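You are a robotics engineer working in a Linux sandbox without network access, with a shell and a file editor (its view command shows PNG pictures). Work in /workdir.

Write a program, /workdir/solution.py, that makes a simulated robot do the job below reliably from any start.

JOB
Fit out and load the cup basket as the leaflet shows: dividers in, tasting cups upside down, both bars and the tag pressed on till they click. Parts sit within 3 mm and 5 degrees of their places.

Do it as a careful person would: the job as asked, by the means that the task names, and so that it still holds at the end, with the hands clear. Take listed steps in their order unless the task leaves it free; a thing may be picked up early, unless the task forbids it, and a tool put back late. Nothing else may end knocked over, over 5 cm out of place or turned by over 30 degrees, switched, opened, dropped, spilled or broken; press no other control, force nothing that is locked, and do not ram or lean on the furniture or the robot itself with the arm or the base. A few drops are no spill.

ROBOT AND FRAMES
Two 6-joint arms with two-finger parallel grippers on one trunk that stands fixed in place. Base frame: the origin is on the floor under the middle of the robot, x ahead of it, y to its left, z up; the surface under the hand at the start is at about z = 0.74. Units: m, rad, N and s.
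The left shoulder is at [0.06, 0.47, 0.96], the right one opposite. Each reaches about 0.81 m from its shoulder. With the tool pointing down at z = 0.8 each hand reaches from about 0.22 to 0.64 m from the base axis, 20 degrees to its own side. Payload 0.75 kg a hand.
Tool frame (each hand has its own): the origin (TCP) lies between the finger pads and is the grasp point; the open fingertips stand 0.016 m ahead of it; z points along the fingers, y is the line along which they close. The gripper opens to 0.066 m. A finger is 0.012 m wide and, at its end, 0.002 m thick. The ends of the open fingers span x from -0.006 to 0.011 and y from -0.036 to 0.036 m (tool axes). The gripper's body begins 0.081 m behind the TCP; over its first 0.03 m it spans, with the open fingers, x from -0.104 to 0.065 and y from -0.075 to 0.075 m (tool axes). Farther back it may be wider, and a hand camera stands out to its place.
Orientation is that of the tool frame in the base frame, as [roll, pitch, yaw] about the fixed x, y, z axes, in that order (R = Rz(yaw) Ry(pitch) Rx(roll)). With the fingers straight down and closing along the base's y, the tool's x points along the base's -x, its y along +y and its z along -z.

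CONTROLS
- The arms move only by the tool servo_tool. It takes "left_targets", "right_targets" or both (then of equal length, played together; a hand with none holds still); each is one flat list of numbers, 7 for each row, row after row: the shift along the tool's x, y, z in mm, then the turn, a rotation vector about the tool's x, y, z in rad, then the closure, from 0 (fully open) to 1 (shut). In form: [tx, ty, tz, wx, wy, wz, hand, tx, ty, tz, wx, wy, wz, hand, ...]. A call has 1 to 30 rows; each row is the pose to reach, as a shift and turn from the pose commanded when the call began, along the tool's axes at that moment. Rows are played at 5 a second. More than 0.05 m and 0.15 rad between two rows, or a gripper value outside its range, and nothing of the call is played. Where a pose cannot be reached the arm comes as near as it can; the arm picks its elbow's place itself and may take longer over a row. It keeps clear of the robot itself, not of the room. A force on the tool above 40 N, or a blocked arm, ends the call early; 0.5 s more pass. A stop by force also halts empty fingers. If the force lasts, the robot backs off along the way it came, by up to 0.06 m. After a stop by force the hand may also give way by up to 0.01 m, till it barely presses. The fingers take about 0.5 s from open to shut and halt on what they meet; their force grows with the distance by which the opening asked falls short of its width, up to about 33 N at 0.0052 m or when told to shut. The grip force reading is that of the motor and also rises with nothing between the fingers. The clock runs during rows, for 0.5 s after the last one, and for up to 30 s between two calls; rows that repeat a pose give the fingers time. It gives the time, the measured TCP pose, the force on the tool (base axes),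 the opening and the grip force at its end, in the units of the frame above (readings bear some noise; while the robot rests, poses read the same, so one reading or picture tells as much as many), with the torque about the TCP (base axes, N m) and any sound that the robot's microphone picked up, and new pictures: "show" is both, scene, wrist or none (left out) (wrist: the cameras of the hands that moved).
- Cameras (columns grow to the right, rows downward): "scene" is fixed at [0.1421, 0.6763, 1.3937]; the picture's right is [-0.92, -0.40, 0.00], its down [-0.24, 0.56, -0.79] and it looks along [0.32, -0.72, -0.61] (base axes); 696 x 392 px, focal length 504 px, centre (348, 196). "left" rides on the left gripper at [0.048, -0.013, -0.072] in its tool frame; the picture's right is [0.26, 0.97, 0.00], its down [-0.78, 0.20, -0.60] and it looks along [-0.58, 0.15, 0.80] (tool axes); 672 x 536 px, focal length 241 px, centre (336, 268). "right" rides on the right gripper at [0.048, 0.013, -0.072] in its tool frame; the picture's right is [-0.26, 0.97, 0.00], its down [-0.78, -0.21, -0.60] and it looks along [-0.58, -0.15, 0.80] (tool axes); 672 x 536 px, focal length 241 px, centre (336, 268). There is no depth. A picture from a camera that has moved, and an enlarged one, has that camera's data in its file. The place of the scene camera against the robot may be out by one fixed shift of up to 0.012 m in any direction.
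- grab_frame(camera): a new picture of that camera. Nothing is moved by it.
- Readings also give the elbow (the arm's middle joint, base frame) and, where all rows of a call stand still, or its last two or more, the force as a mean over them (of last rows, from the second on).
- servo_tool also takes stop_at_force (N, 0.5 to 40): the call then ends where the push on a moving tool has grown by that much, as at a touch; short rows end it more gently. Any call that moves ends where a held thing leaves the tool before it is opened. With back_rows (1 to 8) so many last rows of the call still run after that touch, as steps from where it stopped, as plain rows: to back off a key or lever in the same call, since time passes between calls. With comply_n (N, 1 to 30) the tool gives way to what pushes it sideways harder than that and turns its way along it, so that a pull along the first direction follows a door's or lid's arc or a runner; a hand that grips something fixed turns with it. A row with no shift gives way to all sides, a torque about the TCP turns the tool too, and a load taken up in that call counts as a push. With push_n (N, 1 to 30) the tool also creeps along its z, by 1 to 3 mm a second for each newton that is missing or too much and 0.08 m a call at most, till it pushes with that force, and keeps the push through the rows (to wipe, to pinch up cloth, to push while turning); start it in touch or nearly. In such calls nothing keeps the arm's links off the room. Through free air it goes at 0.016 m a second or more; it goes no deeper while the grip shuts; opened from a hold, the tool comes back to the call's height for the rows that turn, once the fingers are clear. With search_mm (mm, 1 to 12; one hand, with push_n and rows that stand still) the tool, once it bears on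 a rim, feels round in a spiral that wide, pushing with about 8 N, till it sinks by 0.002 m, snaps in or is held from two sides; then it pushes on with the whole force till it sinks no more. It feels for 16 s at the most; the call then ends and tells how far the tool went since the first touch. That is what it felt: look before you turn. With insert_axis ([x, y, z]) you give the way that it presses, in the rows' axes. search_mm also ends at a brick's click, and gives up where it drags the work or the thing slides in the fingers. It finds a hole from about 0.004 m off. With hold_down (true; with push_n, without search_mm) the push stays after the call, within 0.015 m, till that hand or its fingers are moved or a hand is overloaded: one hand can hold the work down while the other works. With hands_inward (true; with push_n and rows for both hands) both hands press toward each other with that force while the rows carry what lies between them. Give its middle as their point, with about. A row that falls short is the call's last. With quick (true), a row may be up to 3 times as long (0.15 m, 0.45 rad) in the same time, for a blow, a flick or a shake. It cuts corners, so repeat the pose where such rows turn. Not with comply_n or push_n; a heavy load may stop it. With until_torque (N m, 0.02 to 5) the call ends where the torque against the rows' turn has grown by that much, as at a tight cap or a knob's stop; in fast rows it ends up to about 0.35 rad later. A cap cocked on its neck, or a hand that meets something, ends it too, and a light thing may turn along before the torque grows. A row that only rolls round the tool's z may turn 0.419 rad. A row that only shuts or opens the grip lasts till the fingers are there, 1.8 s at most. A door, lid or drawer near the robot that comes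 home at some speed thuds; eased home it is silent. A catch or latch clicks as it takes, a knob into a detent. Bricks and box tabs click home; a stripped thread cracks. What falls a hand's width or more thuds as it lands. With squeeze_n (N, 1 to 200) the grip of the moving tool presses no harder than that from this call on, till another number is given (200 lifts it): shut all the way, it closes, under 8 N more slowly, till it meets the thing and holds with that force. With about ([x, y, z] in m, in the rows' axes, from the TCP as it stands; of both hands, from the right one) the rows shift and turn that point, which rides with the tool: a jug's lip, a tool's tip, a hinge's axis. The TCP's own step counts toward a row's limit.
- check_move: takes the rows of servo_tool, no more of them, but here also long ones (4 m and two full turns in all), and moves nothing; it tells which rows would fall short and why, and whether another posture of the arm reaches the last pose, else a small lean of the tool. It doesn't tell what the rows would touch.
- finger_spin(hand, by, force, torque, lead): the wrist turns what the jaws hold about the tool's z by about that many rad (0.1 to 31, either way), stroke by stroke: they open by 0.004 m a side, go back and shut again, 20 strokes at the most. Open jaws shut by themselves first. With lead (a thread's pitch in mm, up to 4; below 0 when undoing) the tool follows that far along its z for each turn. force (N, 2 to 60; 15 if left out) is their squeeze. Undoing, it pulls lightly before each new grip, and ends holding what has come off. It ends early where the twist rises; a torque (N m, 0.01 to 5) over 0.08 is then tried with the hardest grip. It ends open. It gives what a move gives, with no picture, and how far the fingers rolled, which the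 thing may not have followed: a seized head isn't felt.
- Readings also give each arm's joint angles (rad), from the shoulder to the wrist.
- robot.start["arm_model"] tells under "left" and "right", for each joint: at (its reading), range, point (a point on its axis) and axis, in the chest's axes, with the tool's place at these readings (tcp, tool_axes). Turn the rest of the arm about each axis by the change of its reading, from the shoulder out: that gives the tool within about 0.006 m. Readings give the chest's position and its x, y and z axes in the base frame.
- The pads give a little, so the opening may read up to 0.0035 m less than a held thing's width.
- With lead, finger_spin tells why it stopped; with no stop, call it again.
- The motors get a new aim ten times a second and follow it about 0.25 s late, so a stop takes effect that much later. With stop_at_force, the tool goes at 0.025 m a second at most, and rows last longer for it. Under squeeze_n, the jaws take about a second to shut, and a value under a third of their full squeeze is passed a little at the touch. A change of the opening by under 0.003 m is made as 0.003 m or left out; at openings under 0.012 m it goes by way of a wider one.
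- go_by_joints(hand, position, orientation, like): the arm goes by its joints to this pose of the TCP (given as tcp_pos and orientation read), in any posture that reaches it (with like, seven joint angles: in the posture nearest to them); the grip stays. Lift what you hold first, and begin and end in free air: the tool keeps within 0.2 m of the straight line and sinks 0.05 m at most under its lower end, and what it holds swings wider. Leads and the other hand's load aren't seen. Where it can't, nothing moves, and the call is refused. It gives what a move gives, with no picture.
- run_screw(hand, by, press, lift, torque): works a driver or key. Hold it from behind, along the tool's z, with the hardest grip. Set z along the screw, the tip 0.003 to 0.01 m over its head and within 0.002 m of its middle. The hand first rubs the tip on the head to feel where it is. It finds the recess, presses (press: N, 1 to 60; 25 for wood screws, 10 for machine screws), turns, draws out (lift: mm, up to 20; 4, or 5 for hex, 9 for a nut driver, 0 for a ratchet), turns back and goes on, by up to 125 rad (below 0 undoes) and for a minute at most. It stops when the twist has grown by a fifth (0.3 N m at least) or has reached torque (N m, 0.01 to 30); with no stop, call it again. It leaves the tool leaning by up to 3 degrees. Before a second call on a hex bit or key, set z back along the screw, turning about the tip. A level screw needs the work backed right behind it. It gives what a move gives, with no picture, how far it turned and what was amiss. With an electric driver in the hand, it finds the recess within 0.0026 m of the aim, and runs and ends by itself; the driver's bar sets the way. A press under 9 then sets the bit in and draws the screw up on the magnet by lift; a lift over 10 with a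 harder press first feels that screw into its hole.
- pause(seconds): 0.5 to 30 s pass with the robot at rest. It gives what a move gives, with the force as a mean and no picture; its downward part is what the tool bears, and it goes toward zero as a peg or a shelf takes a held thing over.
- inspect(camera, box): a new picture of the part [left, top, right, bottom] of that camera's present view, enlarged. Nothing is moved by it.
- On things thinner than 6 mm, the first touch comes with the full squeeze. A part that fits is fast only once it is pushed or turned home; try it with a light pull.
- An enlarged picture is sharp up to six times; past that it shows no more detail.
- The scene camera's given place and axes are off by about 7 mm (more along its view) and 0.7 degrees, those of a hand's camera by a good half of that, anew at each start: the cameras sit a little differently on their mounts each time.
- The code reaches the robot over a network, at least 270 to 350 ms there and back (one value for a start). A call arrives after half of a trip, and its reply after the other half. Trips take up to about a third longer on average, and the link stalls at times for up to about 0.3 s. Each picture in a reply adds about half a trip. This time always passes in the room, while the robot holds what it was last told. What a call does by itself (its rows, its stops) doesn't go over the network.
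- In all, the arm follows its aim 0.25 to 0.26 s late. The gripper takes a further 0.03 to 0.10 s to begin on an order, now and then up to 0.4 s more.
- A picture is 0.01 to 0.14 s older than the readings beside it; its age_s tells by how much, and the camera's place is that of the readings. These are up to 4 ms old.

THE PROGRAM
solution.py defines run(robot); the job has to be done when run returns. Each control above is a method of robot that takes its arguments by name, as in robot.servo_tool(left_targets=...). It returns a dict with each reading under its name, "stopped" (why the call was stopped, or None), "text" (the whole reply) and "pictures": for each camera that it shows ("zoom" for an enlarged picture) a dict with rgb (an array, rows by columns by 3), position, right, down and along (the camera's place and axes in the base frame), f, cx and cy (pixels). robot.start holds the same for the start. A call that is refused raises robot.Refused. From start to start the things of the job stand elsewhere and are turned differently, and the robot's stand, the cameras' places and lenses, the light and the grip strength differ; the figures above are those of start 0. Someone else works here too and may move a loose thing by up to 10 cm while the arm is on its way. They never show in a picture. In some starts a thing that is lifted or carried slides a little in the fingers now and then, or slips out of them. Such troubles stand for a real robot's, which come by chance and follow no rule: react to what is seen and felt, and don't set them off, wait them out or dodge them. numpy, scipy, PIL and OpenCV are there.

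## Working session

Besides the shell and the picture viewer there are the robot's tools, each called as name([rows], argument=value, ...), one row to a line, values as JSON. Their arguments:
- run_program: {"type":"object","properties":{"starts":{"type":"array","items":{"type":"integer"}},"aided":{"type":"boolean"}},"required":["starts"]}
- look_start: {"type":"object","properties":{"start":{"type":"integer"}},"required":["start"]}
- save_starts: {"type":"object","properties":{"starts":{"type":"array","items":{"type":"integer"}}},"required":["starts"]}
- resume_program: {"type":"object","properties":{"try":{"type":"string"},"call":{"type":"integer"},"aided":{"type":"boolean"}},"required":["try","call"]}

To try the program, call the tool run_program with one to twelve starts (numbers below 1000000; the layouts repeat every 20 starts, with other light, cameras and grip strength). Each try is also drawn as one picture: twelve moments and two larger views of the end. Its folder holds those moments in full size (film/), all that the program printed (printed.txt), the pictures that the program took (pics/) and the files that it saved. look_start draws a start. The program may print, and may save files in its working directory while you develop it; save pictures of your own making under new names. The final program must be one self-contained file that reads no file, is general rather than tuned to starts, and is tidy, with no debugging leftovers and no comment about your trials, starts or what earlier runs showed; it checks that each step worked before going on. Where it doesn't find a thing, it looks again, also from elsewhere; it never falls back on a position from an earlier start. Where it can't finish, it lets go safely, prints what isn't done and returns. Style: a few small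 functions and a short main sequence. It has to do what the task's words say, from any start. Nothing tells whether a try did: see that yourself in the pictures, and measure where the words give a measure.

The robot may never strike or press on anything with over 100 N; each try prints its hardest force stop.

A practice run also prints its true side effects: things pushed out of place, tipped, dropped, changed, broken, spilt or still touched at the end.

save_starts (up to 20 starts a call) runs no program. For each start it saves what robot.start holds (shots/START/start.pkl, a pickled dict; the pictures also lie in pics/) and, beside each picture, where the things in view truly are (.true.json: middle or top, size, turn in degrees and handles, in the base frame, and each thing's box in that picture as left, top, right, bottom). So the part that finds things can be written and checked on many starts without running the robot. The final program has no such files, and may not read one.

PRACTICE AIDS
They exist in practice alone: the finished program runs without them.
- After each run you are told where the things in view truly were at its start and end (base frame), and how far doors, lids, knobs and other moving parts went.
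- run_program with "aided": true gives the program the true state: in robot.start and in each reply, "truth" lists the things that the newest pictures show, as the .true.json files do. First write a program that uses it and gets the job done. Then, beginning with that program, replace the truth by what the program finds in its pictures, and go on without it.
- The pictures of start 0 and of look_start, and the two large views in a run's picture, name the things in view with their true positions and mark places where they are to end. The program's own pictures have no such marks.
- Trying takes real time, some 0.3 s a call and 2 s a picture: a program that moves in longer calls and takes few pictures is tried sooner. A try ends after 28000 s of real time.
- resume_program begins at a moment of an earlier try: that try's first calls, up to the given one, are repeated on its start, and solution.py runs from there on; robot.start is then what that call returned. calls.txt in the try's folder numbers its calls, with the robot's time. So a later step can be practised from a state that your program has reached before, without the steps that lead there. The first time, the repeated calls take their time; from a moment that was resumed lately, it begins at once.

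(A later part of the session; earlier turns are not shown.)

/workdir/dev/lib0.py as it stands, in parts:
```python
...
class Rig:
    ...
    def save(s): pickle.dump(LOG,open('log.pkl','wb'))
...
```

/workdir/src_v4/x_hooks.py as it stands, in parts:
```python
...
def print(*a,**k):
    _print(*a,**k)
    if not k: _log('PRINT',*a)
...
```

```bash
cd /workdir; time dev/par.sh t8.py | cut -c1-170; dev/build.sh p0_head.py p1_shapes.py p2_vision.py p3_arm.py p4_bench.py p5_job.py; cp solution.py final_v5.py; rm -rf src_v5; cp -r src src_v5; python -m pyflakes solution.py 2>&1 | head; wc solution.py
```

```text
0 [514.  44.] 15 lL10:1 bL16/60:3 | lL22/-14:3 sL16/-20:2 sR37/-35:5 cR16:4 cR32:8 cR32:3 cL27:3 cL10:2 cL16:3 bR32/-40:5 bL22/-38:7 tL10:1 1
1 [522.  75.] 30 lL10:1 bL10/59:3 | lL16/-12:2 sL10/-19:1 sL22/-32:3 cR42:8 cR42:10 cL32:3 cL22:3 cL10:2 cL10:3 bL32/-91:16 bL10/-35:2 bL22/-38:5 tL10:1 2
2 [521.  50.] 20 lL10:1 bL10/59:3 | lL16/-66:3 sL16/-20:2 sL37/-25:4 cR22:4 cR37:8 cL32:3 cL27:3 cL10:2 cL16:4 bR37/-41:5 bL10/-85:9 tL10:1 1
3 [515. 170.] 0 | lL10:1 sL10/-19:1 sL10/-19:1 cL32:6 cL22:3 cL10:1 cL10:1 cL10:1 cL10:1 bL42/-43:10 bL10/-35:2 tL10:0 1
4 [517.  18.] 0 | lL16/-66:4 sL22/-22:2 sR27/-33:4 cR27:5 cR32:6 cR27:3 cL32:5 cL10:2 cL27:5 bR22/-38:4 bL10:0 bL42/-43:7 tL10:1 1
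5 [511.  21.] 0 | lL16/-66:3 sL16/-20:2 sR27/-33:3 cR10:2 cR32:6 cR27:3 cL32:4 cL10:2 cL16:4 bR22/-38:4 bL16/-86:9 tL10:1 1
6 [548.  34.] 10 lL10:1 bL16/60:3 | lL22/-68:6 sL22/-22:3 sR37/-35:6 cR27:4 cR42:10 cL27:3 cL32:6 cL10:3 cL32:6 bR10:0 bR37/-41:6 bL10:0 bL42/-43:10 tL16:2 2
7 [514. -30.] 0 | lR16/-66:3 sL32/-34:4 sR16/-20:2 cR27:3 cR16:4 cR16:2 cL42:8 cL16:3 cL32:7 bR16/-36:2 bL10:0 bL42/-43:10 tR27:3 2
8 [522.  30.] 30 lR10:0 bL16/60:3 | lL16/-66:4 sL16/-20:2 sR27/-33:5 cR16:3 cR32:7 cR32:3 cL32:4 cL10:2 cL16:5 bR32/-40:4 bL10:0 bL37/-41:7 tL10:1 2
9 [514.  66.] 0 | lL16/-12:2 sL10/-19:1 sL16/-30:4 cR22:4 cR37:9 cR37:4 cL22:3 cL10:2 cL10:3 bR16/-86:8 bL16/-36:7 tL0:1 tL10:0 1
10 [561.  36.] 40 lL10:1 bL32/64:5 | lL22/-68:7 sL27/-23:3 sR37/-35:7 cR37:7 cR42:12 cR37:5 cL37:7 cL16:3 cL32:7 bR10:0 bR42/-43:7 bL10:0 bL42/-43:12 tL16:2 2
11 [513.  35.] 25 lR10:1 bL16/60:3 | lL16/-66:3 sL16/-20:2 sL32/-34:4 cR16:3 cR32:7 cR27:3 cL27:4 cL10:2 cL16:4 bR16/-72:7 bL10/-85:10 tL10:1 1
12 [511.  18.] 0 | lL16/-66:4 sL16/-30:2 sR27/-33:3 cR10:2 cR32:6 cR27:3 cL32:4 cL10:2 cL16:4 bR27/-39:4 bL32/-40:7 tL10:1 1
13 [514.  52.] 15 lL10:1 bL10/59:3 | lL22/-14:3 sL10/-19:1 sL27/-33:4 cR32:5 cR32:8 cR32:4 cL27:3 cL10:2 cL16:3 bR32/-40:5 bL22/-38:6 tL10:1 1
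14 [522.  23.] 0 | lL16/-66:4 sL22/-22:2 sR27/-23:4 cR16:3 cR32:7 cR27:3 cL32:5 cL10:2 cL27:5 bR27/-39:4 bL10:1 bL42/-43:7 tL10:1 2
15 [540.  54.] 35 lL10:1 bL22/62:4 | lL16/-66:4 sL16/-20:2 sL32/-34:4 cR27:5 cR42:11 cR37:4 cL32:4 cL10:2 cL27:5 bR32/-40:7 bL22/-88:10 tL10:1 1
16 [511. 120.] 0 | lL10:1 sL10/-19:1 sL10/-19:1 cR32:6 cL27:6 cL10:1 cL16:2 cL10:2 cL10:2 bR42/-43:10 bL25/-41:8 bL16/-36:3 tL0:1 tL10:1 1
17 [515.  36.] 10 lL10:1 bL16/60:3 | lL16/-66:3 sL16/-20:2 sR32/-34:4 cR22:4 cR32:7 cL32:3 cL27:4 cL10:2 cL16:4 bR32/-40:4 bL27/-39:6 tL0:1 tL10:0 1
18 [516.  49.] 40 lL10:1 bL10/59:3 | lL22/-14:3 sL10/-19:2 sL27/-33:4 cR27:5 cR32:8 cL27:2 cL27:3 cL10:2 cL16:3 bR32/-40:5 bL10:1 bL32/-40:5 tL10:1 1
19 [519.  22.] 0 | lL16/-66:4 sL22/-22:2 sR32/-24:4 cR10:2 cR32:7 cR27:3 cL32:5 cL10:2 cL16:5 bR27/-39:4 bL10:1 bL37/-41:7 tL10:1 2
python3.13: No module named pyflakes
 1165  7907 60531 solution.py
real	0m14.788s
user	0m28.586s
sys	0m0.098s
```

run_program(starts=[88,89,90,91,92,93,94,95,96,97,98,99])

```text
start 88: the program ran to its end; ended at 1027 s after 486 calls; force stops 0; side effects: none; picture: runs/037_start88/film.png
truly, at the start (base frame, m): 
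truly, at the end (base frame, m): long divider middle [0.532, 0.032, 0.769], turned -88.0 degrees; short divider middle [0.533, -0.004, 0.769], turned -178.0 degrees; short divider middle [0.532, 0.068, 0.769], turned 2.0 degrees; tasting cup middle [0.567, 0.105, 0.779], turned 51.0 degrees; tasting cup middle [0.495, 0.103, 0.779], turned 107.0 degrees; tasting cup middle [0.568, 0.033, 0.779], turned 76.0 degrees; tasting cup middle [0.496, 0.031, 0.779], turned 57.0 degrees; tasting cup middle [0.571, -0.04, 0.779], turned 114.0 degrees; tasting cup middle [0.498, -0.041, 0.779], turned 134.0 degrees; hold-down bar middle [0.496, 0.031, 0.82], turned 92.0 degrees; hold-down bar middle [0.568, 0.033, 0.82], turned -88.0 degrees; colour tag middle [0.436, 0.029, 0.774], turned 91.0 degrees; filter cover middle [0.39, -0.57, 0.767], turned -86.0 degrees; orange scrap tray middle [0.56, -0.44, 0.755], turned -90.0 degrees; filter body middle [0.54, -0.64, 0.781], turned -90.0 degrees; clogged mesh sleeve middle [0.39, -0.74, 0.776], turned 90.0 degrees
Done.

start 89: the program ran to its end; ended at 1300 s after 547 calls; force stops 0; side effects: none; picture: runs/037_start89/film.png
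truly, at the start (base frame, m): 
truly, at the end (base frame, m): long divider middle [0.551, 0.072, 0.769], turned -92.0 degrees; short divider middle [0.55, 0.035, 0.769], turned -2.0 degrees; short divider middle [0.553, 0.107, 0.769], turned -2.0 degrees; tasting cup middle [0.589, 0.142, 0.779], turned 14.0 degrees; tasting cup middle [0.518, 0.144, 0.779], turned 163.0 degrees; tasting cup middle [0.586, 0.071, 0.779], turned 53.0 degrees; tasting cup middle [0.584, -0.003, 0.779], turned 118.0 degrees; tasting cup middle [0.511, 0.002, 0.779], turned 124.0 degrees; tasting cup middle [0.515, 0.072, 0.779], turned 94.0 degrees; hold-down bar middle [0.549, -0.275, 0.749], turned 16.0 degrees; hold-down bar middle [0.55, 0.368, 0.748], turned -4.0 degrees; colour tag middle [0.315, 0.391, 0.754], turned -137.0 degrees; filter cover middle [0.34, -0.52, 0.767], turned -86.0 degrees; orange scrap tray middle [0.51, -0.39, 0.755], turned -90.0 degrees; filter body middle [0.49, -0.59, 0.781], turned -90.0 degrees; divider stand middle [0.321, 0.108, 0.749], turned -79.0 degrees
Trouble: the part is not seen at the basket
Trouble: the cup is no longer where it was
Trouble: no rack is found
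Trouble: no rack is found
Trouble: no rack is found
Trouble: no rack is found
Trouble: no rack is found
Trouble: no rack is found
Trouble: no rack is found
Trouble: no rack is found
Trouble: stopped in row 6 (right hand): the held thing left the tool; the commanded pose is now the measured one
Trouble: no rack is found
Not done: bar, bar, tag

start 90: the program ran to its end; ended at 1057 s after 378 calls; force stops 0; side effects: none; picture: runs/037_start90/film.png
truly, at the start (base frame, m): 
truly, at the end (base frame, m): 
Trouble: no cup within reach is found
Trouble: no cup within reach is found
Trouble: no cup within reach is found
Trouble: no cup within reach is found
Trouble: no cup within reach is found
Trouble: no cup within reach is found
Trouble: no cup within reach is found
Trouble: no cup within reach is found
Trouble: no cup within reach is found
Trouble: no cup within reach is found
Trouble: no cup within reach is found
Trouble: no cup within reach is found
Not done: cup, cup, cup, cup, cup, bar, bar, tag

start 91: the program ran to its end; ended at 1079 s after 476 calls; force stops 0; side effects: none; picture: runs/037_start91/film.png
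truly, at the start (base frame, m): 
truly, at the end (base frame, m): long divider middle [0.514, 0.044, 0.769], turned -89.0 degrees; short divider middle [0.515, 0.008, 0.769], turned 1.0 degrees; short divider middle [0.513, 0.08, 0.769], turned 1.0 degrees; tasting cup middle [0.548, 0.117, 0.779], turned 66.0 degrees; tasting cup middle [0.477, 0.114, 0.779], turned -165.0 degrees; tasting cup middle [0.55, 0.044, 0.779], turned 69.0 degrees; tasting cup middle [0.477, 0.043, 0.779], turned 75.0 degrees; tasting cup middle [0.551, -0.029, 0.779], turned 135.0 degrees; tasting cup middle [0.479, -0.028, 0.779], turned 105.0 degrees; hold-down bar middle [0.478, 0.043, 0.82], turned 91.0 degrees; hold-down bar middle [0.55, 0.044, 0.82], turned -89.0 degrees; colour tag middle [0.418, 0.042, 0.774], turned 91.0 degrees; filter cover middle [0.39, -0.57, 0.767], turned -86.0 degrees; orange scrap tray middle [0.56, -0.44, 0.755], turned -90.0 degrees; filter body middle [0.54, -0.64, 0.781], turned -90.0 degrees
Trouble: the cup is no longer where it was
Done.

start 92: the program ran to its end; ended at 1202 s after 492 calls; force stops 0; side effects: none; picture: runs/037_start92/film.png
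truly, at the start (base frame, m): 
truly, at the end (base frame, m): long divider middle [0.515, 0.02, 0.769], turned -90.0 degrees; short divider middle [0.515, -0.015, 0.769], turned -180.0 degrees; short divider middle [0.515, 0.056, 0.769], turned 0.0 degrees; tasting cup middle [0.479, 0.092, 0.779], turned 86.0 degrees; tasting cup middle [0.551, 0.021, 0.779], turned 96.0 degrees; tasting cup middle [0.479, 0.022, 0.779], turned 76.0 degrees; tasting cup middle [0.31, -0.093, 0.766], turned 62.0 degrees; tasting cup middle [0.552, -0.053, 0.779], turned 104.0 degrees; tasting cup middle [0.479, -0.052, 0.779], turned 121.0 degrees; hold-down bar middle [0.44, -0.259, 0.748], turned 166.0 degrees; hold-down bar middle [0.486, 0.293, 0.748], turned -170.0 degrees; colour tag middle [0.27, 0.21, 0.754], turned -6.0 degrees; filter cover middle [0.34, -0.57, 0.767], turned -86.0 degrees; orange scrap tray middle [0.51, -0.44, 0.755], turned -90.0 degrees; filter body middle [0.49, -0.64, 0.781], turned -90.0 degrees; clogged mesh sleeve middle [0.34, -0.74, 0.776], turned 90.0 degrees
Trouble: stopped in row 10 (right hand): the held thing left the tool; the commanded pose is now the measured one
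Trouble: no cup within reach is found
Trouble: no cup within reach is found
Trouble: no cup within reach is found
Trouble: the cup is not gripped
Trouble: no cup within reach is found
Trouble: no cup within reach is found
Trouble: no cup within reach is found
Trouble: no cup within reach is found
Trouble: no cup within reach is found
Trouble: no cup within reach is found
Trouble: no cup within reach is found
Not done: cup, bar, bar, tag

start 93: the program ran to its end; ended at 961 s after 439 calls; force stops 0; side effects: none; picture: runs/037_start93/film.png
truly, at the start (base frame, m): 
truly, at the end (base frame, m): long divider middle [0.513, 0.057, 0.769], turned -88.0 degrees; short divider middle [0.514, 0.021, 0.769], turned 2.0 degrees; short divider middle [0.512, 0.093, 0.769], turned 2.0 degrees; tasting cup middle [0.547, 0.131, 0.779], turned 43.0 degrees; tasting cup middle [0.477, 0.127, 0.779], turned 176.0 degrees; tasting cup middle [0.548, 0.058, 0.779], turned 53.0 degrees; tasting cup middle [0.477, 0.056, 0.779], turned 170.0 degrees; tasting cup middle [0.551, -0.014, 0.779], turned 115.0 degrees; tasting cup middle [0.48, -0.016, 0.779], turned 150.0 degrees; hold-down bar middle [0.477, 0.056, 0.82], turned -88.0 degrees; hold-down bar middle [0.549, 0.058, 0.82], turned -89.0 degrees; colour tag middle [0.417, 0.055, 0.774], turned 91.0 degrees; filter cover middle [0.39, -0.52, 0.767], turned -86.0 degrees; orange scrap tray middle [0.56, -0.39, 0.755], turned -90.0 degrees; clogged mesh sleeve middle [0.39, -0.69, 0.776], turned 90.0 degrees; divider stand middle [0.34, 0.075, 0.749], turned -87.0 degrees
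Trouble: the bar is no longer where it was
Done.

start 94: the program ran to its end; ended at 956 s after 429 calls; force stops 0; side effects: none; picture: runs/037_start94/film.png
truly, at the start (base frame, m): 
truly, at the end (base frame, m): long divider middle [0.515, 0.02, 0.769], turned -90.0 degrees; short divider middle [0.515, -0.015, 0.769], turned -180.0 degrees; short divider middle [0.515, 0.056, 0.769], turned 0.0 degrees; tasting cup middle [0.549, 0.093, 0.779], turned 62.0 degrees; tasting cup middle [0.479, 0.093, 0.779], turned 45.0 degrees; tasting cup middle [0.552, 0.02, 0.779], turned 69.0 degrees; tasting cup middle [0.478, 0.02, 0.779], turned 136.0 degrees; tasting cup middle [0.551, -0.051, 0.779], turned 113.0 degrees; tasting cup middle [0.479, -0.052, 0.779], turned 126.0 degrees; hold-down bar middle [0.479, 0.02, 0.82], turned 90.0 degrees; hold-down bar middle [0.551, 0.02, 0.82], turned -90.0 degrees; colour tag middle [0.419, 0.02, 0.774], turned 90.0 degrees; filter cover middle [0.34, -0.57, 0.767], turned -86.0 degrees; orange scrap tray middle [0.51, -0.44, 0.755], turned -90.0 degrees; filter body middle [0.49, -0.64, 0.781], turned -90.0 degrees; clogged mesh sleeve middle [0.34, -0.74, 0.776], turned 90.0 degrees
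Trouble: the cup is no longer where it was
Done.

start 95: the program ran to its end; ended at 1211 s after 496 calls; force stops 0; side effects: none; picture: runs/037_start95/film.png
truly, at the start (base frame, m): 
truly, at the end (base frame, m): long divider middle [0.546, 0.067, 0.769], turned -88.0 degrees; short divider middle [0.548, 0.031, 0.769], turned 2.0 degrees; short divider middle [0.545, 0.103, 0.769], turned 1.0 degrees; tasting cup middle [0.509, 0.138, 0.779], turned 166.0 degrees; tasting cup middle [0.582, 0.069, 0.779], turned 59.0 degrees; tasting cup middle [0.607, 0.288, 0.766], turned -169.0 degrees; tasting cup middle [0.511, -0.006, 0.779], turned 116.0 degrees; tasting cup middle [0.51, 0.067, 0.779], turned 112.0 degrees; tasting cup middle [0.584, -0.005, 0.779], turned 150.0 degrees; hold-down bar middle [0.707, -0.269, 0.748], turned -173.0 degrees; hold-down bar middle [0.58, 0.334, 0.748], turned -175.0 degrees; colour tag middle [0.402, 0.335, 0.754], turned 147.0 degrees; filter cover middle [0.44, -0.52, 0.767], turned -86.0 degrees; orange scrap tray middle [0.61, -0.39, 0.755], turned -90.0 degrees; clogged mesh sleeve middle [0.44, -0.69, 0.776], turned 90.0 degrees; filter body middle [0.59, -0.59, 0.781], turned -90.0 degrees
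Trouble: stopped in row 9 (left hand): the held thing left the tool; the commanded pose is now the measured one
Trouble: no cup within reach is found
Trouble: no cup within reach is found
Trouble: no cup within reach is found
Trouble: no cup within reach is found
Trouble: no cup within reach is found
Trouble: no cup within reach is found
Trouble: no cup within reach is found
Trouble: no cup within reach is found
Trouble: no cup within reach is found
Trouble: no cup within reach is found
Trouble: no cup within reach is found
Not done: cup, bar, bar, tag

start 96: the program ran to its end; ended at 989 s after 441 calls; force stops 0; side effects: none; picture: runs/037_start96/film.png
truly, at the start (base frame, m): 
truly, at the end (base frame, m): long divider middle [0.514, 0.12, 0.769], turned -90.0 degrees; short divider middle [0.515, 0.084, 0.769], turned 0.0 degrees; short divider middle [0.514, 0.156, 0.769], turned 0.0 degrees; tasting cup middle [0.55, 0.191, 0.779], turned 74.0 degrees; tasting cup middle [0.477, 0.192, 0.779], turned 148.0 degrees; tasting cup middle [0.55, 0.12, 0.779], turned 82.0 degrees; tasting cup middle [0.478, 0.12, 0.779], turned 87.0 degrees; tasting cup middle [0.55, 0.048, 0.779], turned 122.0 degrees; tasting cup middle [0.478, 0.047, 0.779], turned 176.0 degrees; hold-down bar middle [0.478, 0.12, 0.82], turned -90.0 degrees; hold-down bar middle [0.55, 0.12, 0.82], turned -90.0 degrees; colour tag middle [0.418, 0.12, 0.774], turned 90.0 degrees; filter cover middle [0.34, -0.47, 0.767], turned -86.0 degrees; orange scrap tray middle [0.51, -0.34, 0.755], turned -90.0 degrees; clogged mesh sleeve middle [0.34, -0.64, 0.776], turned 90.0 degrees; filter body middle [0.49, -0.54, 0.781], turned -90.0 degrees
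Trouble: the cup is no longer where it was
Done.

start 97: the program ran to its end; ended at 979 s after 453 calls; force stops 0; side effects: none; picture: runs/037_start97/film.png
truly, at the start (base frame, m): 
truly, at the end (base frame, m): long divider middle [0.523, 0.042, 0.769], turned -89.0 degrees; short divider middle [0.524, 0.006, 0.769], turned -179.0 degrees; short divider middle [0.523, 0.078, 0.769], turned 1.0 degrees; tasting cup middle [0.559, 0.115, 0.779], turned 75.0 degrees; tasting cup middle [0.486, 0.113, 0.779], turned -164.0 degrees; tasting cup middle [0.559, 0.043, 0.779], turned 134.0 degrees; tasting cup middle [0.487, 0.042, 0.779], turned 99.0 degrees; tasting cup middle [0.561, -0.031, 0.779], turned 124.0 degrees; tasting cup middle [0.489, -0.03, 0.779], turned 148.0 degrees; hold-down bar middle [0.488, 0.041, 0.82], turned -89.0 degrees; hold-down bar middle [0.56, 0.042, 0.82], turned -89.0 degrees; colour tag middle [0.428, 0.041, 0.774], turned 90.0 degrees; filter cover middle [0.39, -0.57, 0.767], turned -86.0 degrees; orange scrap tray middle [0.56, -0.44, 0.755], turned -90.0 degrees; divider stand middle [0.356, 0.092, 0.749], turned -94.0 degrees; filter body middle [0.54, -0.64, 0.781], turned -90.0 degrees
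Done.

start 98: the program ran to its end; ended at 970 s after 426 calls; force stops 0; side effects: none; picture: runs/037_start98/film.png
truly, at the start (base frame, m): 
truly, at the end (base frame, m): long divider middle [0.523, 0.057, 0.769], turned -89.0 degrees; short divider middle [0.525, 0.021, 0.769], turned 1.0 degrees; short divider middle [0.523, 0.093, 0.769], turned 1.0 degrees; tasting cup middle [0.557, 0.131, 0.779], turned 62.0 degrees; tasting cup middle [0.486, 0.128, 0.779], turned 180.0 degrees; tasting cup middle [0.559, 0.059, 0.779], turned 72.0 degrees; tasting cup middle [0.488, 0.055, 0.779], turned 120.0 degrees; tasting cup middle [0.56, -0.014, 0.779], turned 104.0 degrees; tasting cup middle [0.49, -0.016, 0.779], turned 134.0 degrees; hold-down bar middle [0.487, 0.056, 0.82], turned 91.0 degrees; hold-down bar middle [0.559, 0.058, 0.82], turned -89.0 degrees; colour tag middle [0.427, 0.055, 0.774], turned 91.0 degrees; filter cover middle [0.39, -0.52, 0.767], turned -86.0 degrees; orange scrap tray middle [0.56, -0.39, 0.755], turned -90.0 degrees; clogged mesh sleeve middle [0.39, -0.69, 0.776], turned 90.0 degrees; divider stand middle [0.35, 0.079, 0.749], turned -94.0 degrees
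Done.

start 99: the program ran to its end; ended at 885 s after 407 calls; force stops 0; side effects: none; picture: runs/037_start99/film.png
truly, at the start (base frame, m): 
truly, at the end (base frame, m): long divider middle [0.515, 0.02, 0.769], turned -90.0 degrees; short divider middle [0.515, -0.016, 0.769], turned 180.0 degrees; short divider middle [0.515, 0.056, 0.769], turned 0.0 degrees; tasting cup middle [0.551, 0.092, 0.779], turned 68.0 degrees; tasting cup middle [0.48, 0.092, 0.779], turned 61.0 degrees; tasting cup middle [0.551, 0.021, 0.779], turned 89.0 degrees; tasting cup middle [0.478, 0.02, 0.779], turned 173.0 degrees; tasting cup middle [0.551, -0.053, 0.779], turned 102.0 degrees; tasting cup middle [0.48, -0.052, 0.779], turned 108.0 degrees; hold-down bar middle [0.479, 0.02, 0.82], turned 90.0 degrees; hold-down bar middle [0.551, 0.02, 0.82], turned -90.0 degrees; colour tag middle [0.419, 0.02, 0.774], turned 90.0 degrees; filter cover middle [0.34, -0.57, 0.767], turned -86.0 degrees; orange scrap tray middle [0.51, -0.44, 0.755], turned -90.0 degrees; filter body middle [0.49, -0.64, 0.781], turned -90.0 degrees; clogged mesh sleeve middle [0.34, -0.74, 0.776], turned 90.0 degrees
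Done.
```

```bash
cd /workdir; ls runs/037_start90 runs/037_start90/film | head -40; ls runs/037_start90/pics | wc -l; head -c 1500 runs/037_start90/calls.txt; python -c "
from PIL import Image; print(Image.open('runs/037_start90/film.png').size)"
```

```text
runs/037_start90:
calls.txt
film
film.png
pics
printed.txt
solution.py

runs/037_start90/film:
00_0s.png
01_47s.png
02_75s.png
03_121s.png
04_172s.png
05_247s.png
06_314s.png
07_437s.png
08_611s.png
09_807s.png
10_902s.png
11_1057s.png
294
1 1.9 s go_by_joints
2 3.6 s go_by_joints
3 7.2 s servo_tool
4 7.6 s grab_frame
5 11.5 s servo_tool
6 11.9 s grab_frame
7 15.5 s servo_tool
8 15.9 s inspect
9 19.0 s servo_tool
10 19.3 s inspect
11 24.3 s servo_tool
12 24.7 s inspect
13 30.2 s servo_tool
14 33.9 s servo_tool
15 34.2 s grab_frame
16 38.2 s servo_tool
17 38.6 s grab_frame
18 42.8 s servo_tool
19 43.1 s inspect
20 46.8 s servo_tool
21 47.1 s inspect
22 52.8 s servo_tool
23 53.1 s inspect
24 59.5 s servo_tool
25 63.7 s servo_tool
26 64.0 s grab_frame
27 69.0 s servo_tool
28 69.4 s grab_frame
29 74.6 s servo_tool
30 75.0 s grab_frame
31 79.8 s servo_tool
32 84.0 s servo_tool
33 84.4 s grab_frame
34 89.4 s servo_tool
35 89.8 s grab_frame
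36 95.0 s servo_tool
37 95.3 s grab_frame
38 104.1 s servo_tool
39 108.8 s servo_tool
40 109.2 s inspect
41 112.3 s servo_tool
42 112.6 s inspect
43 116.0 s servo_tool
44 118.1 s servo_tool
45 120.7 s servo_tool
46 122.7 s servo_tool
47 125.6 s servo_tool
48 127.8 s servo_tool
49 131.2 s servo_tool
50 131.6 s inspect
51 135.0 s servo_tool
52 135.4 s inspect
53 138.3 s servo_tool
54 140.1 s servo_tool
55 141.7 s servo_tool
56 143.3 s servo_tool
57 145.0 s servo_tool
58 147.1 s servo_tool
59 149.9 s servo_tool
60 151.9 s servo_tool
61 154.8 s servo_tool
62 157.1 s servo_tool
63 161.1 s servo_tool
64 161.4 s grab_frame
65 166.4 s servo_tool
66 166.8 s grab_frame
67 172.0 s servo_tool
68 172.3 s grab_frame
69 176.9 s servo_tool
70 181.2 s servo_tool
71 181.5 s grab_frame
72 186.6 s ser(1280, 1000)
```

View /workdir/runs/037_start90/film.png

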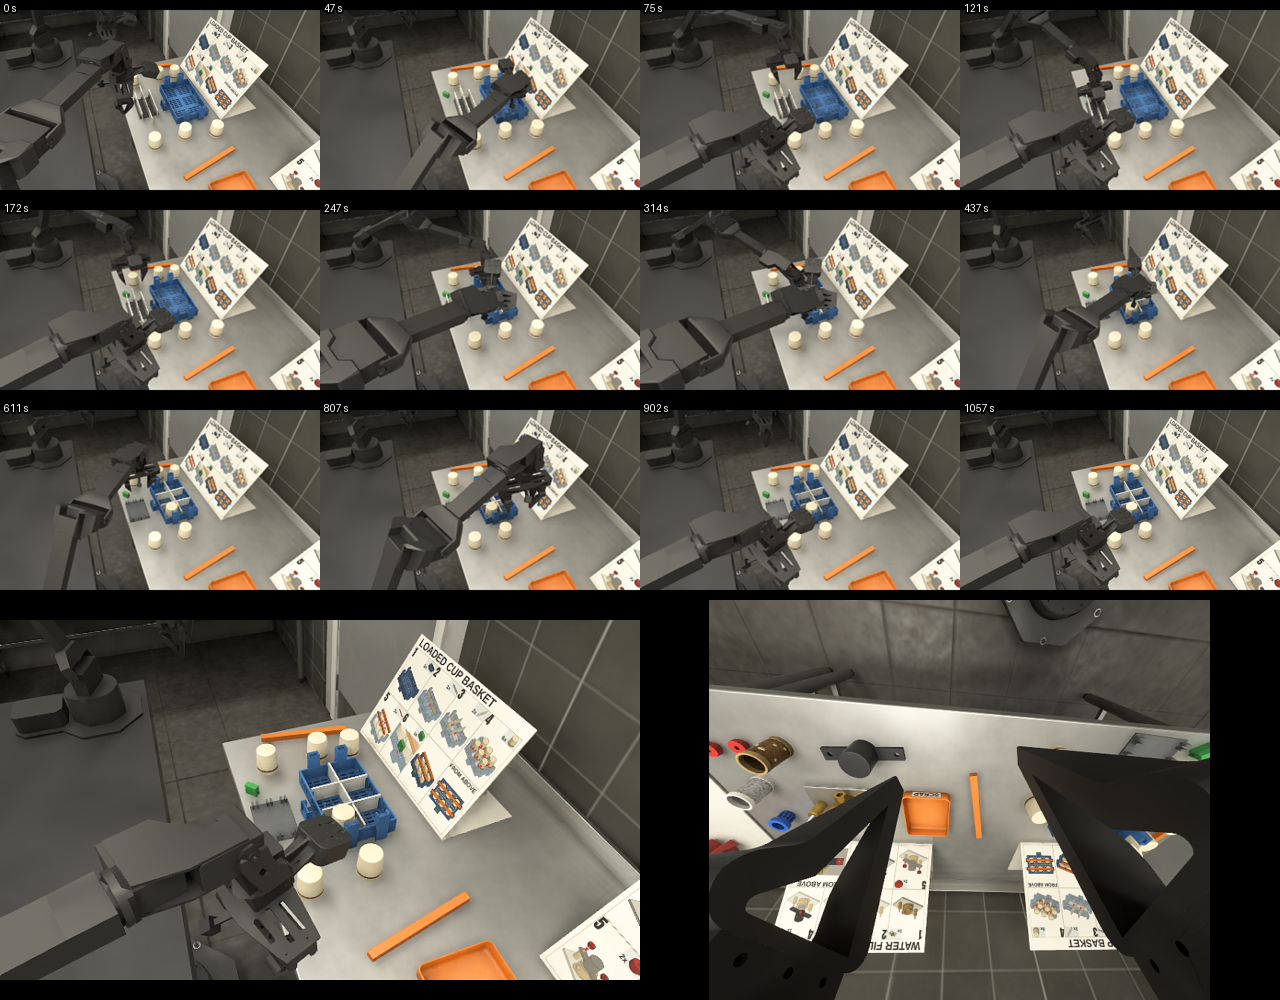

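```bash
cd /workdir; python - <<'E'
from PIL import Image
ims=[Image.open(f'runs/037_start{n}/film.png').crop((0,600,1280,1000)) for n in (89,92,95)]
o=Image.new('RGB',(1280,1200))
for i,m in enumerate(ims): o.paste(m,(0,400*i))
o.save('tmp/a.png')
E
ls runs/037_start89/pics | tail -30 | tr '\n' ' '; cat runs/037_start89/pics/$(ls runs/037_start89/pics | grep json | tail -1)
```

```text
551_zoom.json 551_zoom.png 559_zoom.json 559_zoom.png 560_zoom.json 560_zoom.png 565_zoom.json 565_zoom.png 566_zoom.json 566_zoom.png 570_zoom.json 570_zoom.png 571_zoom.json 571_zoom.png 574_zoom.json 574_zoom.png 576_zoom.json 576_zoom.png 591_left.json 591_left.png 593_left.json 593_left.png 595_left.json 595_left.png 598_right.json 598_right.png 600_right.json 600_right.png 602_right.json 602_right.png {"position": [0.3644, -0.0051, 0.9761], "right": [-0.9695, 0.2395, 0.0511], "down": [0.1948, 0.628, 0.7534], "along": [0.1484, 0.7405, -0.6556], "f": 241.2, "cx": 336.0, "cy": 268.0, "age_s": 0.048}
```

View /workdir/tmp/a.png

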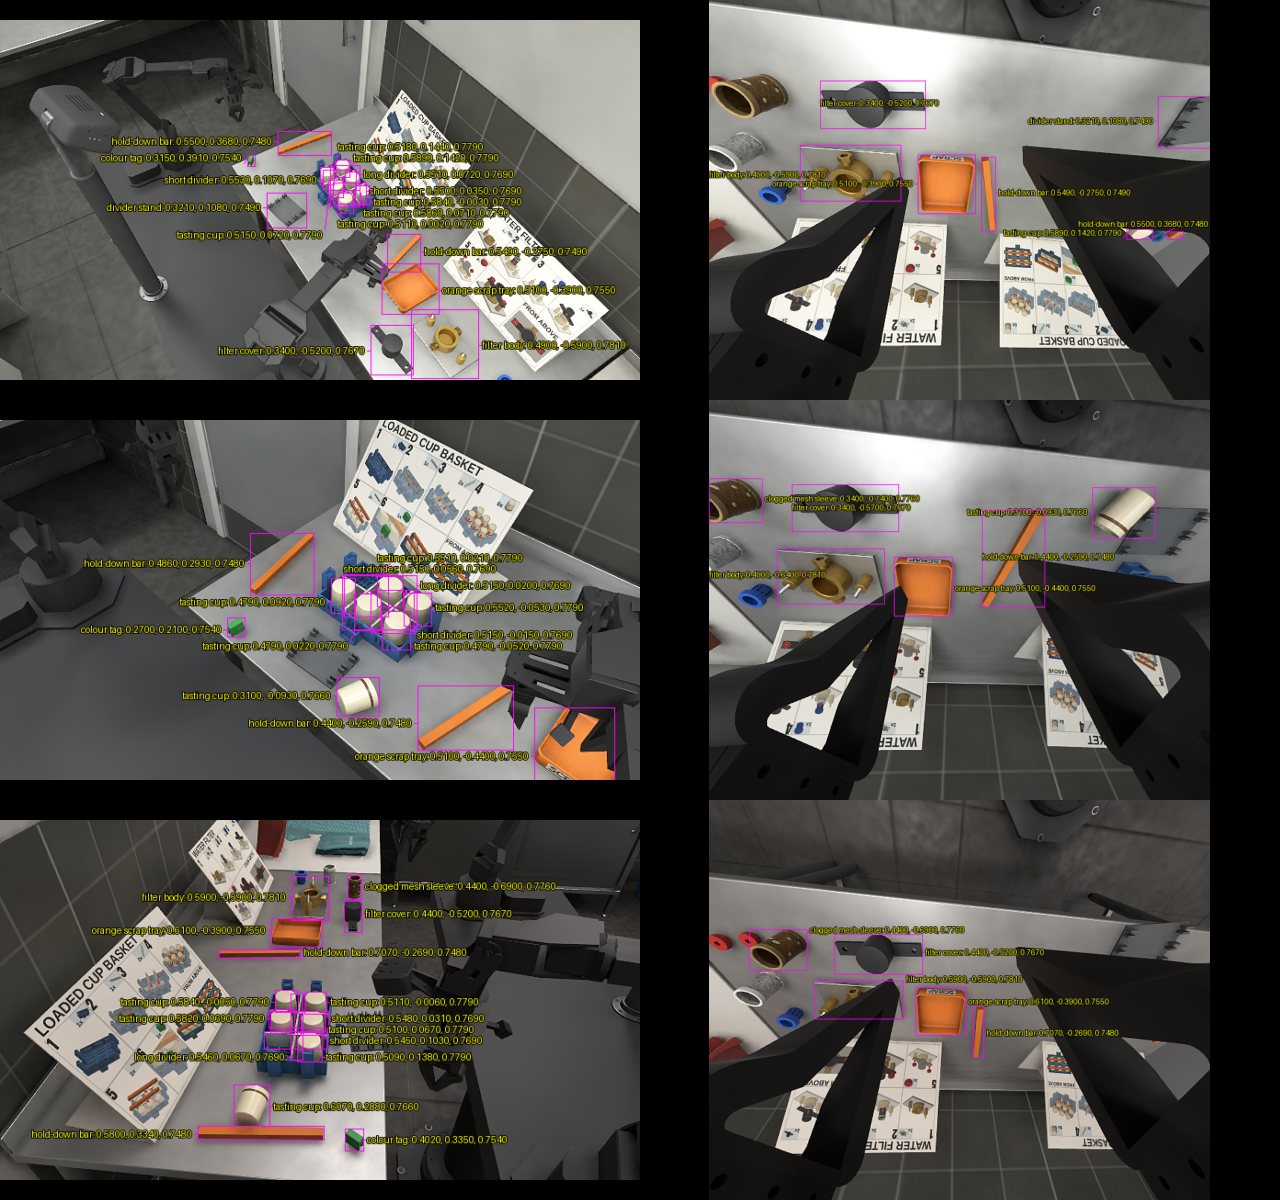

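```bash
cd /workdir; cat dev/core.py; cat dev/t11.py; ls runs/037_start92/pics | grep png | head -30 | tr '\n' ' '; ls runs/037_start92/pics | grep png | tail -100 | tr '\n' ' '
```

```text
import sys; sys.path.insert(0,'/workdir/dev')
import os
for f in('p0_head','p1_shapes','p2_vision','p3_arm','p4_bench','p5_job'):
    if os.path.exists(f'/workdir/src/{f}.py'): exec(compile(open(f'/workdir/src/{f}.py').read(),f'/workdir/src/{f}.py','exec'))
import util
from util import load,pickle,glob
import time
np.set_printoptions(suppress=True,linewidth=220,precision=2)
def overlay(v,things,scene=(),col=(255,0,0)):
    im=(255*((v.image**2-.01).clip(0,1))**.8).astype(np.uint8)
    for t in things:
        i,o=visible_edges(v,t,scene)
        for u,w in np.floor(v.pixels(carry(v.relative(t),t.shape.points[i]))+.5).astype(int): im[w,u]=col
    return im
def small(im,k=.66): return cv2.resize(im,None,fx=k,fy=k,interpolation=cv2.INTER_AREA)
def show(ims,cols=2,path='/workdir/tmp/a.png'): util.sheet(ims,cols,path)
def survey_views(L):
    d=glob.glob(f'/workdir/runs/01[56]_start{20+L}')[0]
    B,V,LOG=pickle.load(open(d+'/survey.pkl','rb'))
    fs=[f for f in sorted(glob.glob(d+'/pics/*.png')) if '/000_' not in f][-6:]; out=[]
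    for f,r in zip(fs,V):
        v=View(load(f),Thing(None,r['T']),r['cast']); v.clear=np.unpackbits(r['clear'])[:v.clear.size].reshape(v.clear.shape); out.append(v)
    return out,B

def picfile(d,n):
    return sorted(glob.glob(f'{d}/pics/{n:03d}_*.png'))
def undump(path):
    d=os.path.dirname(path)
    class U(pickle.Unpickler):
        def find_class(s,m,n):
            if n=='Namespace': return lambda: Thing(None,None)
            return super().find_class(m,n)
        def persistent_load(s,p):
            if p[0]=='S': return globals()[p[1]] if isinstance(p[1],str) else hand_shape(*p[1])
            _,src,cam,cast,clear=p
            v=View(load(picof(d,src)),cam,cast); v.clear=np.unpackbits(clear)[:v.clear.size].reshape(v.clear.shape); v.src=src; return v
    return U(open(path,'rb')).load()

def picof(d,call):
    calls=[l.split() for l in open(d+'/calls.txt')]
    n=[int(c[0]) for c in calls if c[3] in('grab_frame','inspect')].index(call)
    return [f for f in sorted(glob.glob(d+'/pics/*.png'),key=lambda f:int(os.path.basename(f).split('_')[0])) if '/000_' not in f][n]
def ov2(v,things,scene):
    im=(255*((v.image**2-.01).clip(0,1))**.8).astype(np.uint8)
    for t,c in zip(things[::-1],((255,0,0),(255,255,0),(0,255,0))):
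        i,o=visible_edges(v,t,scene); p=np.floor(v.pixels(carry(v.relative(t),t.shape.points[i]))+.5).astype(int); im[p[:,1],p[:,0]]=c
    return im
D=np.array([1,1,1,57.3,57.3,57.3])
SUP=[]; _fit=fit
def fit(*a,**k): SUP.append(_fit(*a,**k)); return SUP[-1]
def unck(path):
    class U(pickle.Unpickler):
        def find_class(s,m,n): return (lambda:Thing(None,None)) if n=='Namespace' else super().find_class(m,n)
        def persistent_load(s,p): return None if p[0]=='R' else np.zeros(p[1],np.uint8) if p[0]=='Z' else globals()[p[1]] if isinstance(p[1],str) else hand_shape(*p[1])
    b,arms=U(open(path,'rb')).load(); B=Bench.__new__(Bench); B.__dict__.update(b); B.arms=[Arm.__new__(Arm) for _ in arms]
    for a,x in zip(B.arms,arms): a.__dict__.update(x)
    return B
from t8 import *
import os
K={'c':TASTING_CUP,'b':HOLDING_BAR,'t':NAME_TAG}[os.environ['K']]; RIM=int(os.environ.get('RIM',0))
for L in map(int,sys.argv[1:]):
    rng=np.random.default_rng(L+100*int(os.environ.get('S',0))); b=make(L)
    if b.basket.T[0,3]>535: b.draw_in()
    n=rng.choice([i for i,(k,_) in enumerate(STEPS) if k is K])
    for kind,place in STEPS[:n]: b.fit_part(kind,place)
    kind,place=STEPS[n]; part,plan=b.fetch(kind,b.basket.T@place); O=b.origin.T; part.holder=None
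    for _ in range(200):
        rest=kind.rests[1:][-1] if RIM else kind.rests[1:][rng.integers(min(len(kind.rests[1:]),2 if K is not NAME_TAG else 4))]
        yaw=heading(O)+rng.normal()*.3 if K is HOLDING_BAR else rng.uniform(-3.14,3.14)
        part.T=flat(*centre(O,part.shape)[:2]+rng.normal(size=2)*22,b.table,yaw)@rest
        if b.room(carry(part.T,part.shape.points),[part])>6: break
    LOG.clear(); t=time.time(); c=centre(part.T,part.shape)[:2].round(); d=np.degrees(np.arctan2(-part.T[1,2],-part.T[0,2])).round()
    try:
        for kind,place in STEPS[n:]:
            if kind is K: b.fit_part(kind,place)
    except Trouble as e: LOG.append(str(e))
    print(L,n,c,d,*LOG,round(time.time()-t),'s',flush=True)
000_left.png 000_right.png 000_scene.png 005_left.png 007_left.png 010_zoom.png 012_zoom.png 015_zoom.png 019_right.png 022_right.png 024_zoom.png 027_zoom.png 030_zoom.png 034_left.png 037_left.png 040_left.png 044_right.png 047_right.png 050_right.png 054_zoom.png 057_zoom.png 063_zoom.png 064_zoom.png 073_zoom.png 074_zoom.png 076_zoom.png 077_zoom.png 080_zoom.png 081_zoom.png 086_zoom.png 242_left.png 244_left.png 247_left.png 250_right.png 252_right.png 255_right.png 258_zoom.png 260_zoom.png 266_zoom.png 267_zoom.png 274_zoom.png 275_zoom.png 280_zoom.png 282_zoom.png 286_zoom.png 287_zoom.png 290_zoom.png 292_zoom.png 300_zoom.png 301_zoom.png 306_zoom.png 307_zoom.png 315_zoom.png 316_zoom.png 320_zoom.png 321_zoom.png 324_zoom.png 326_zoom.png 332_zoom.png 333_zoom.png 340_zoom.png 341_zoom.png 345_zoom.png 346_zoom.png 351_zoom.png 352_zoom.png 358_left.png 360_left.png 362_left.png 366_right.png 368_right.png 370_right.png 375_left.png 377_left.png 380_left.png 383_right.png 385_right.png 387_right.png 393_left.png 395_left.png 397_left.png 400_right.png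 402_right.png 404_right.png 408_zoom.png 412_zoom.png 414_zoom.png 416_zoom.png 433_left.png 435_left.png 437_left.png 440_right.png 443_right.png 445_right.png 450_left.png 452_left.png 454_left.png 457_right.png 459_right.png 462_right.png 467_left.png 469_left.png 471_left.png 474_right.png 476_right.png 479_right.png 484_left.png 486_left.png 488_left.png 491_right.png 493_right.png 495_right.png 501_left.png 503_left.png 505_left.png 508_right.png 510_right.png 512_right.png 517_left.png 520_left.png 522_left.png 525_right.png 527_right.png 529_right.png 534_left.png 536_left.png 538_left.png 542_right.png 544_right.png 546_right.png 
```

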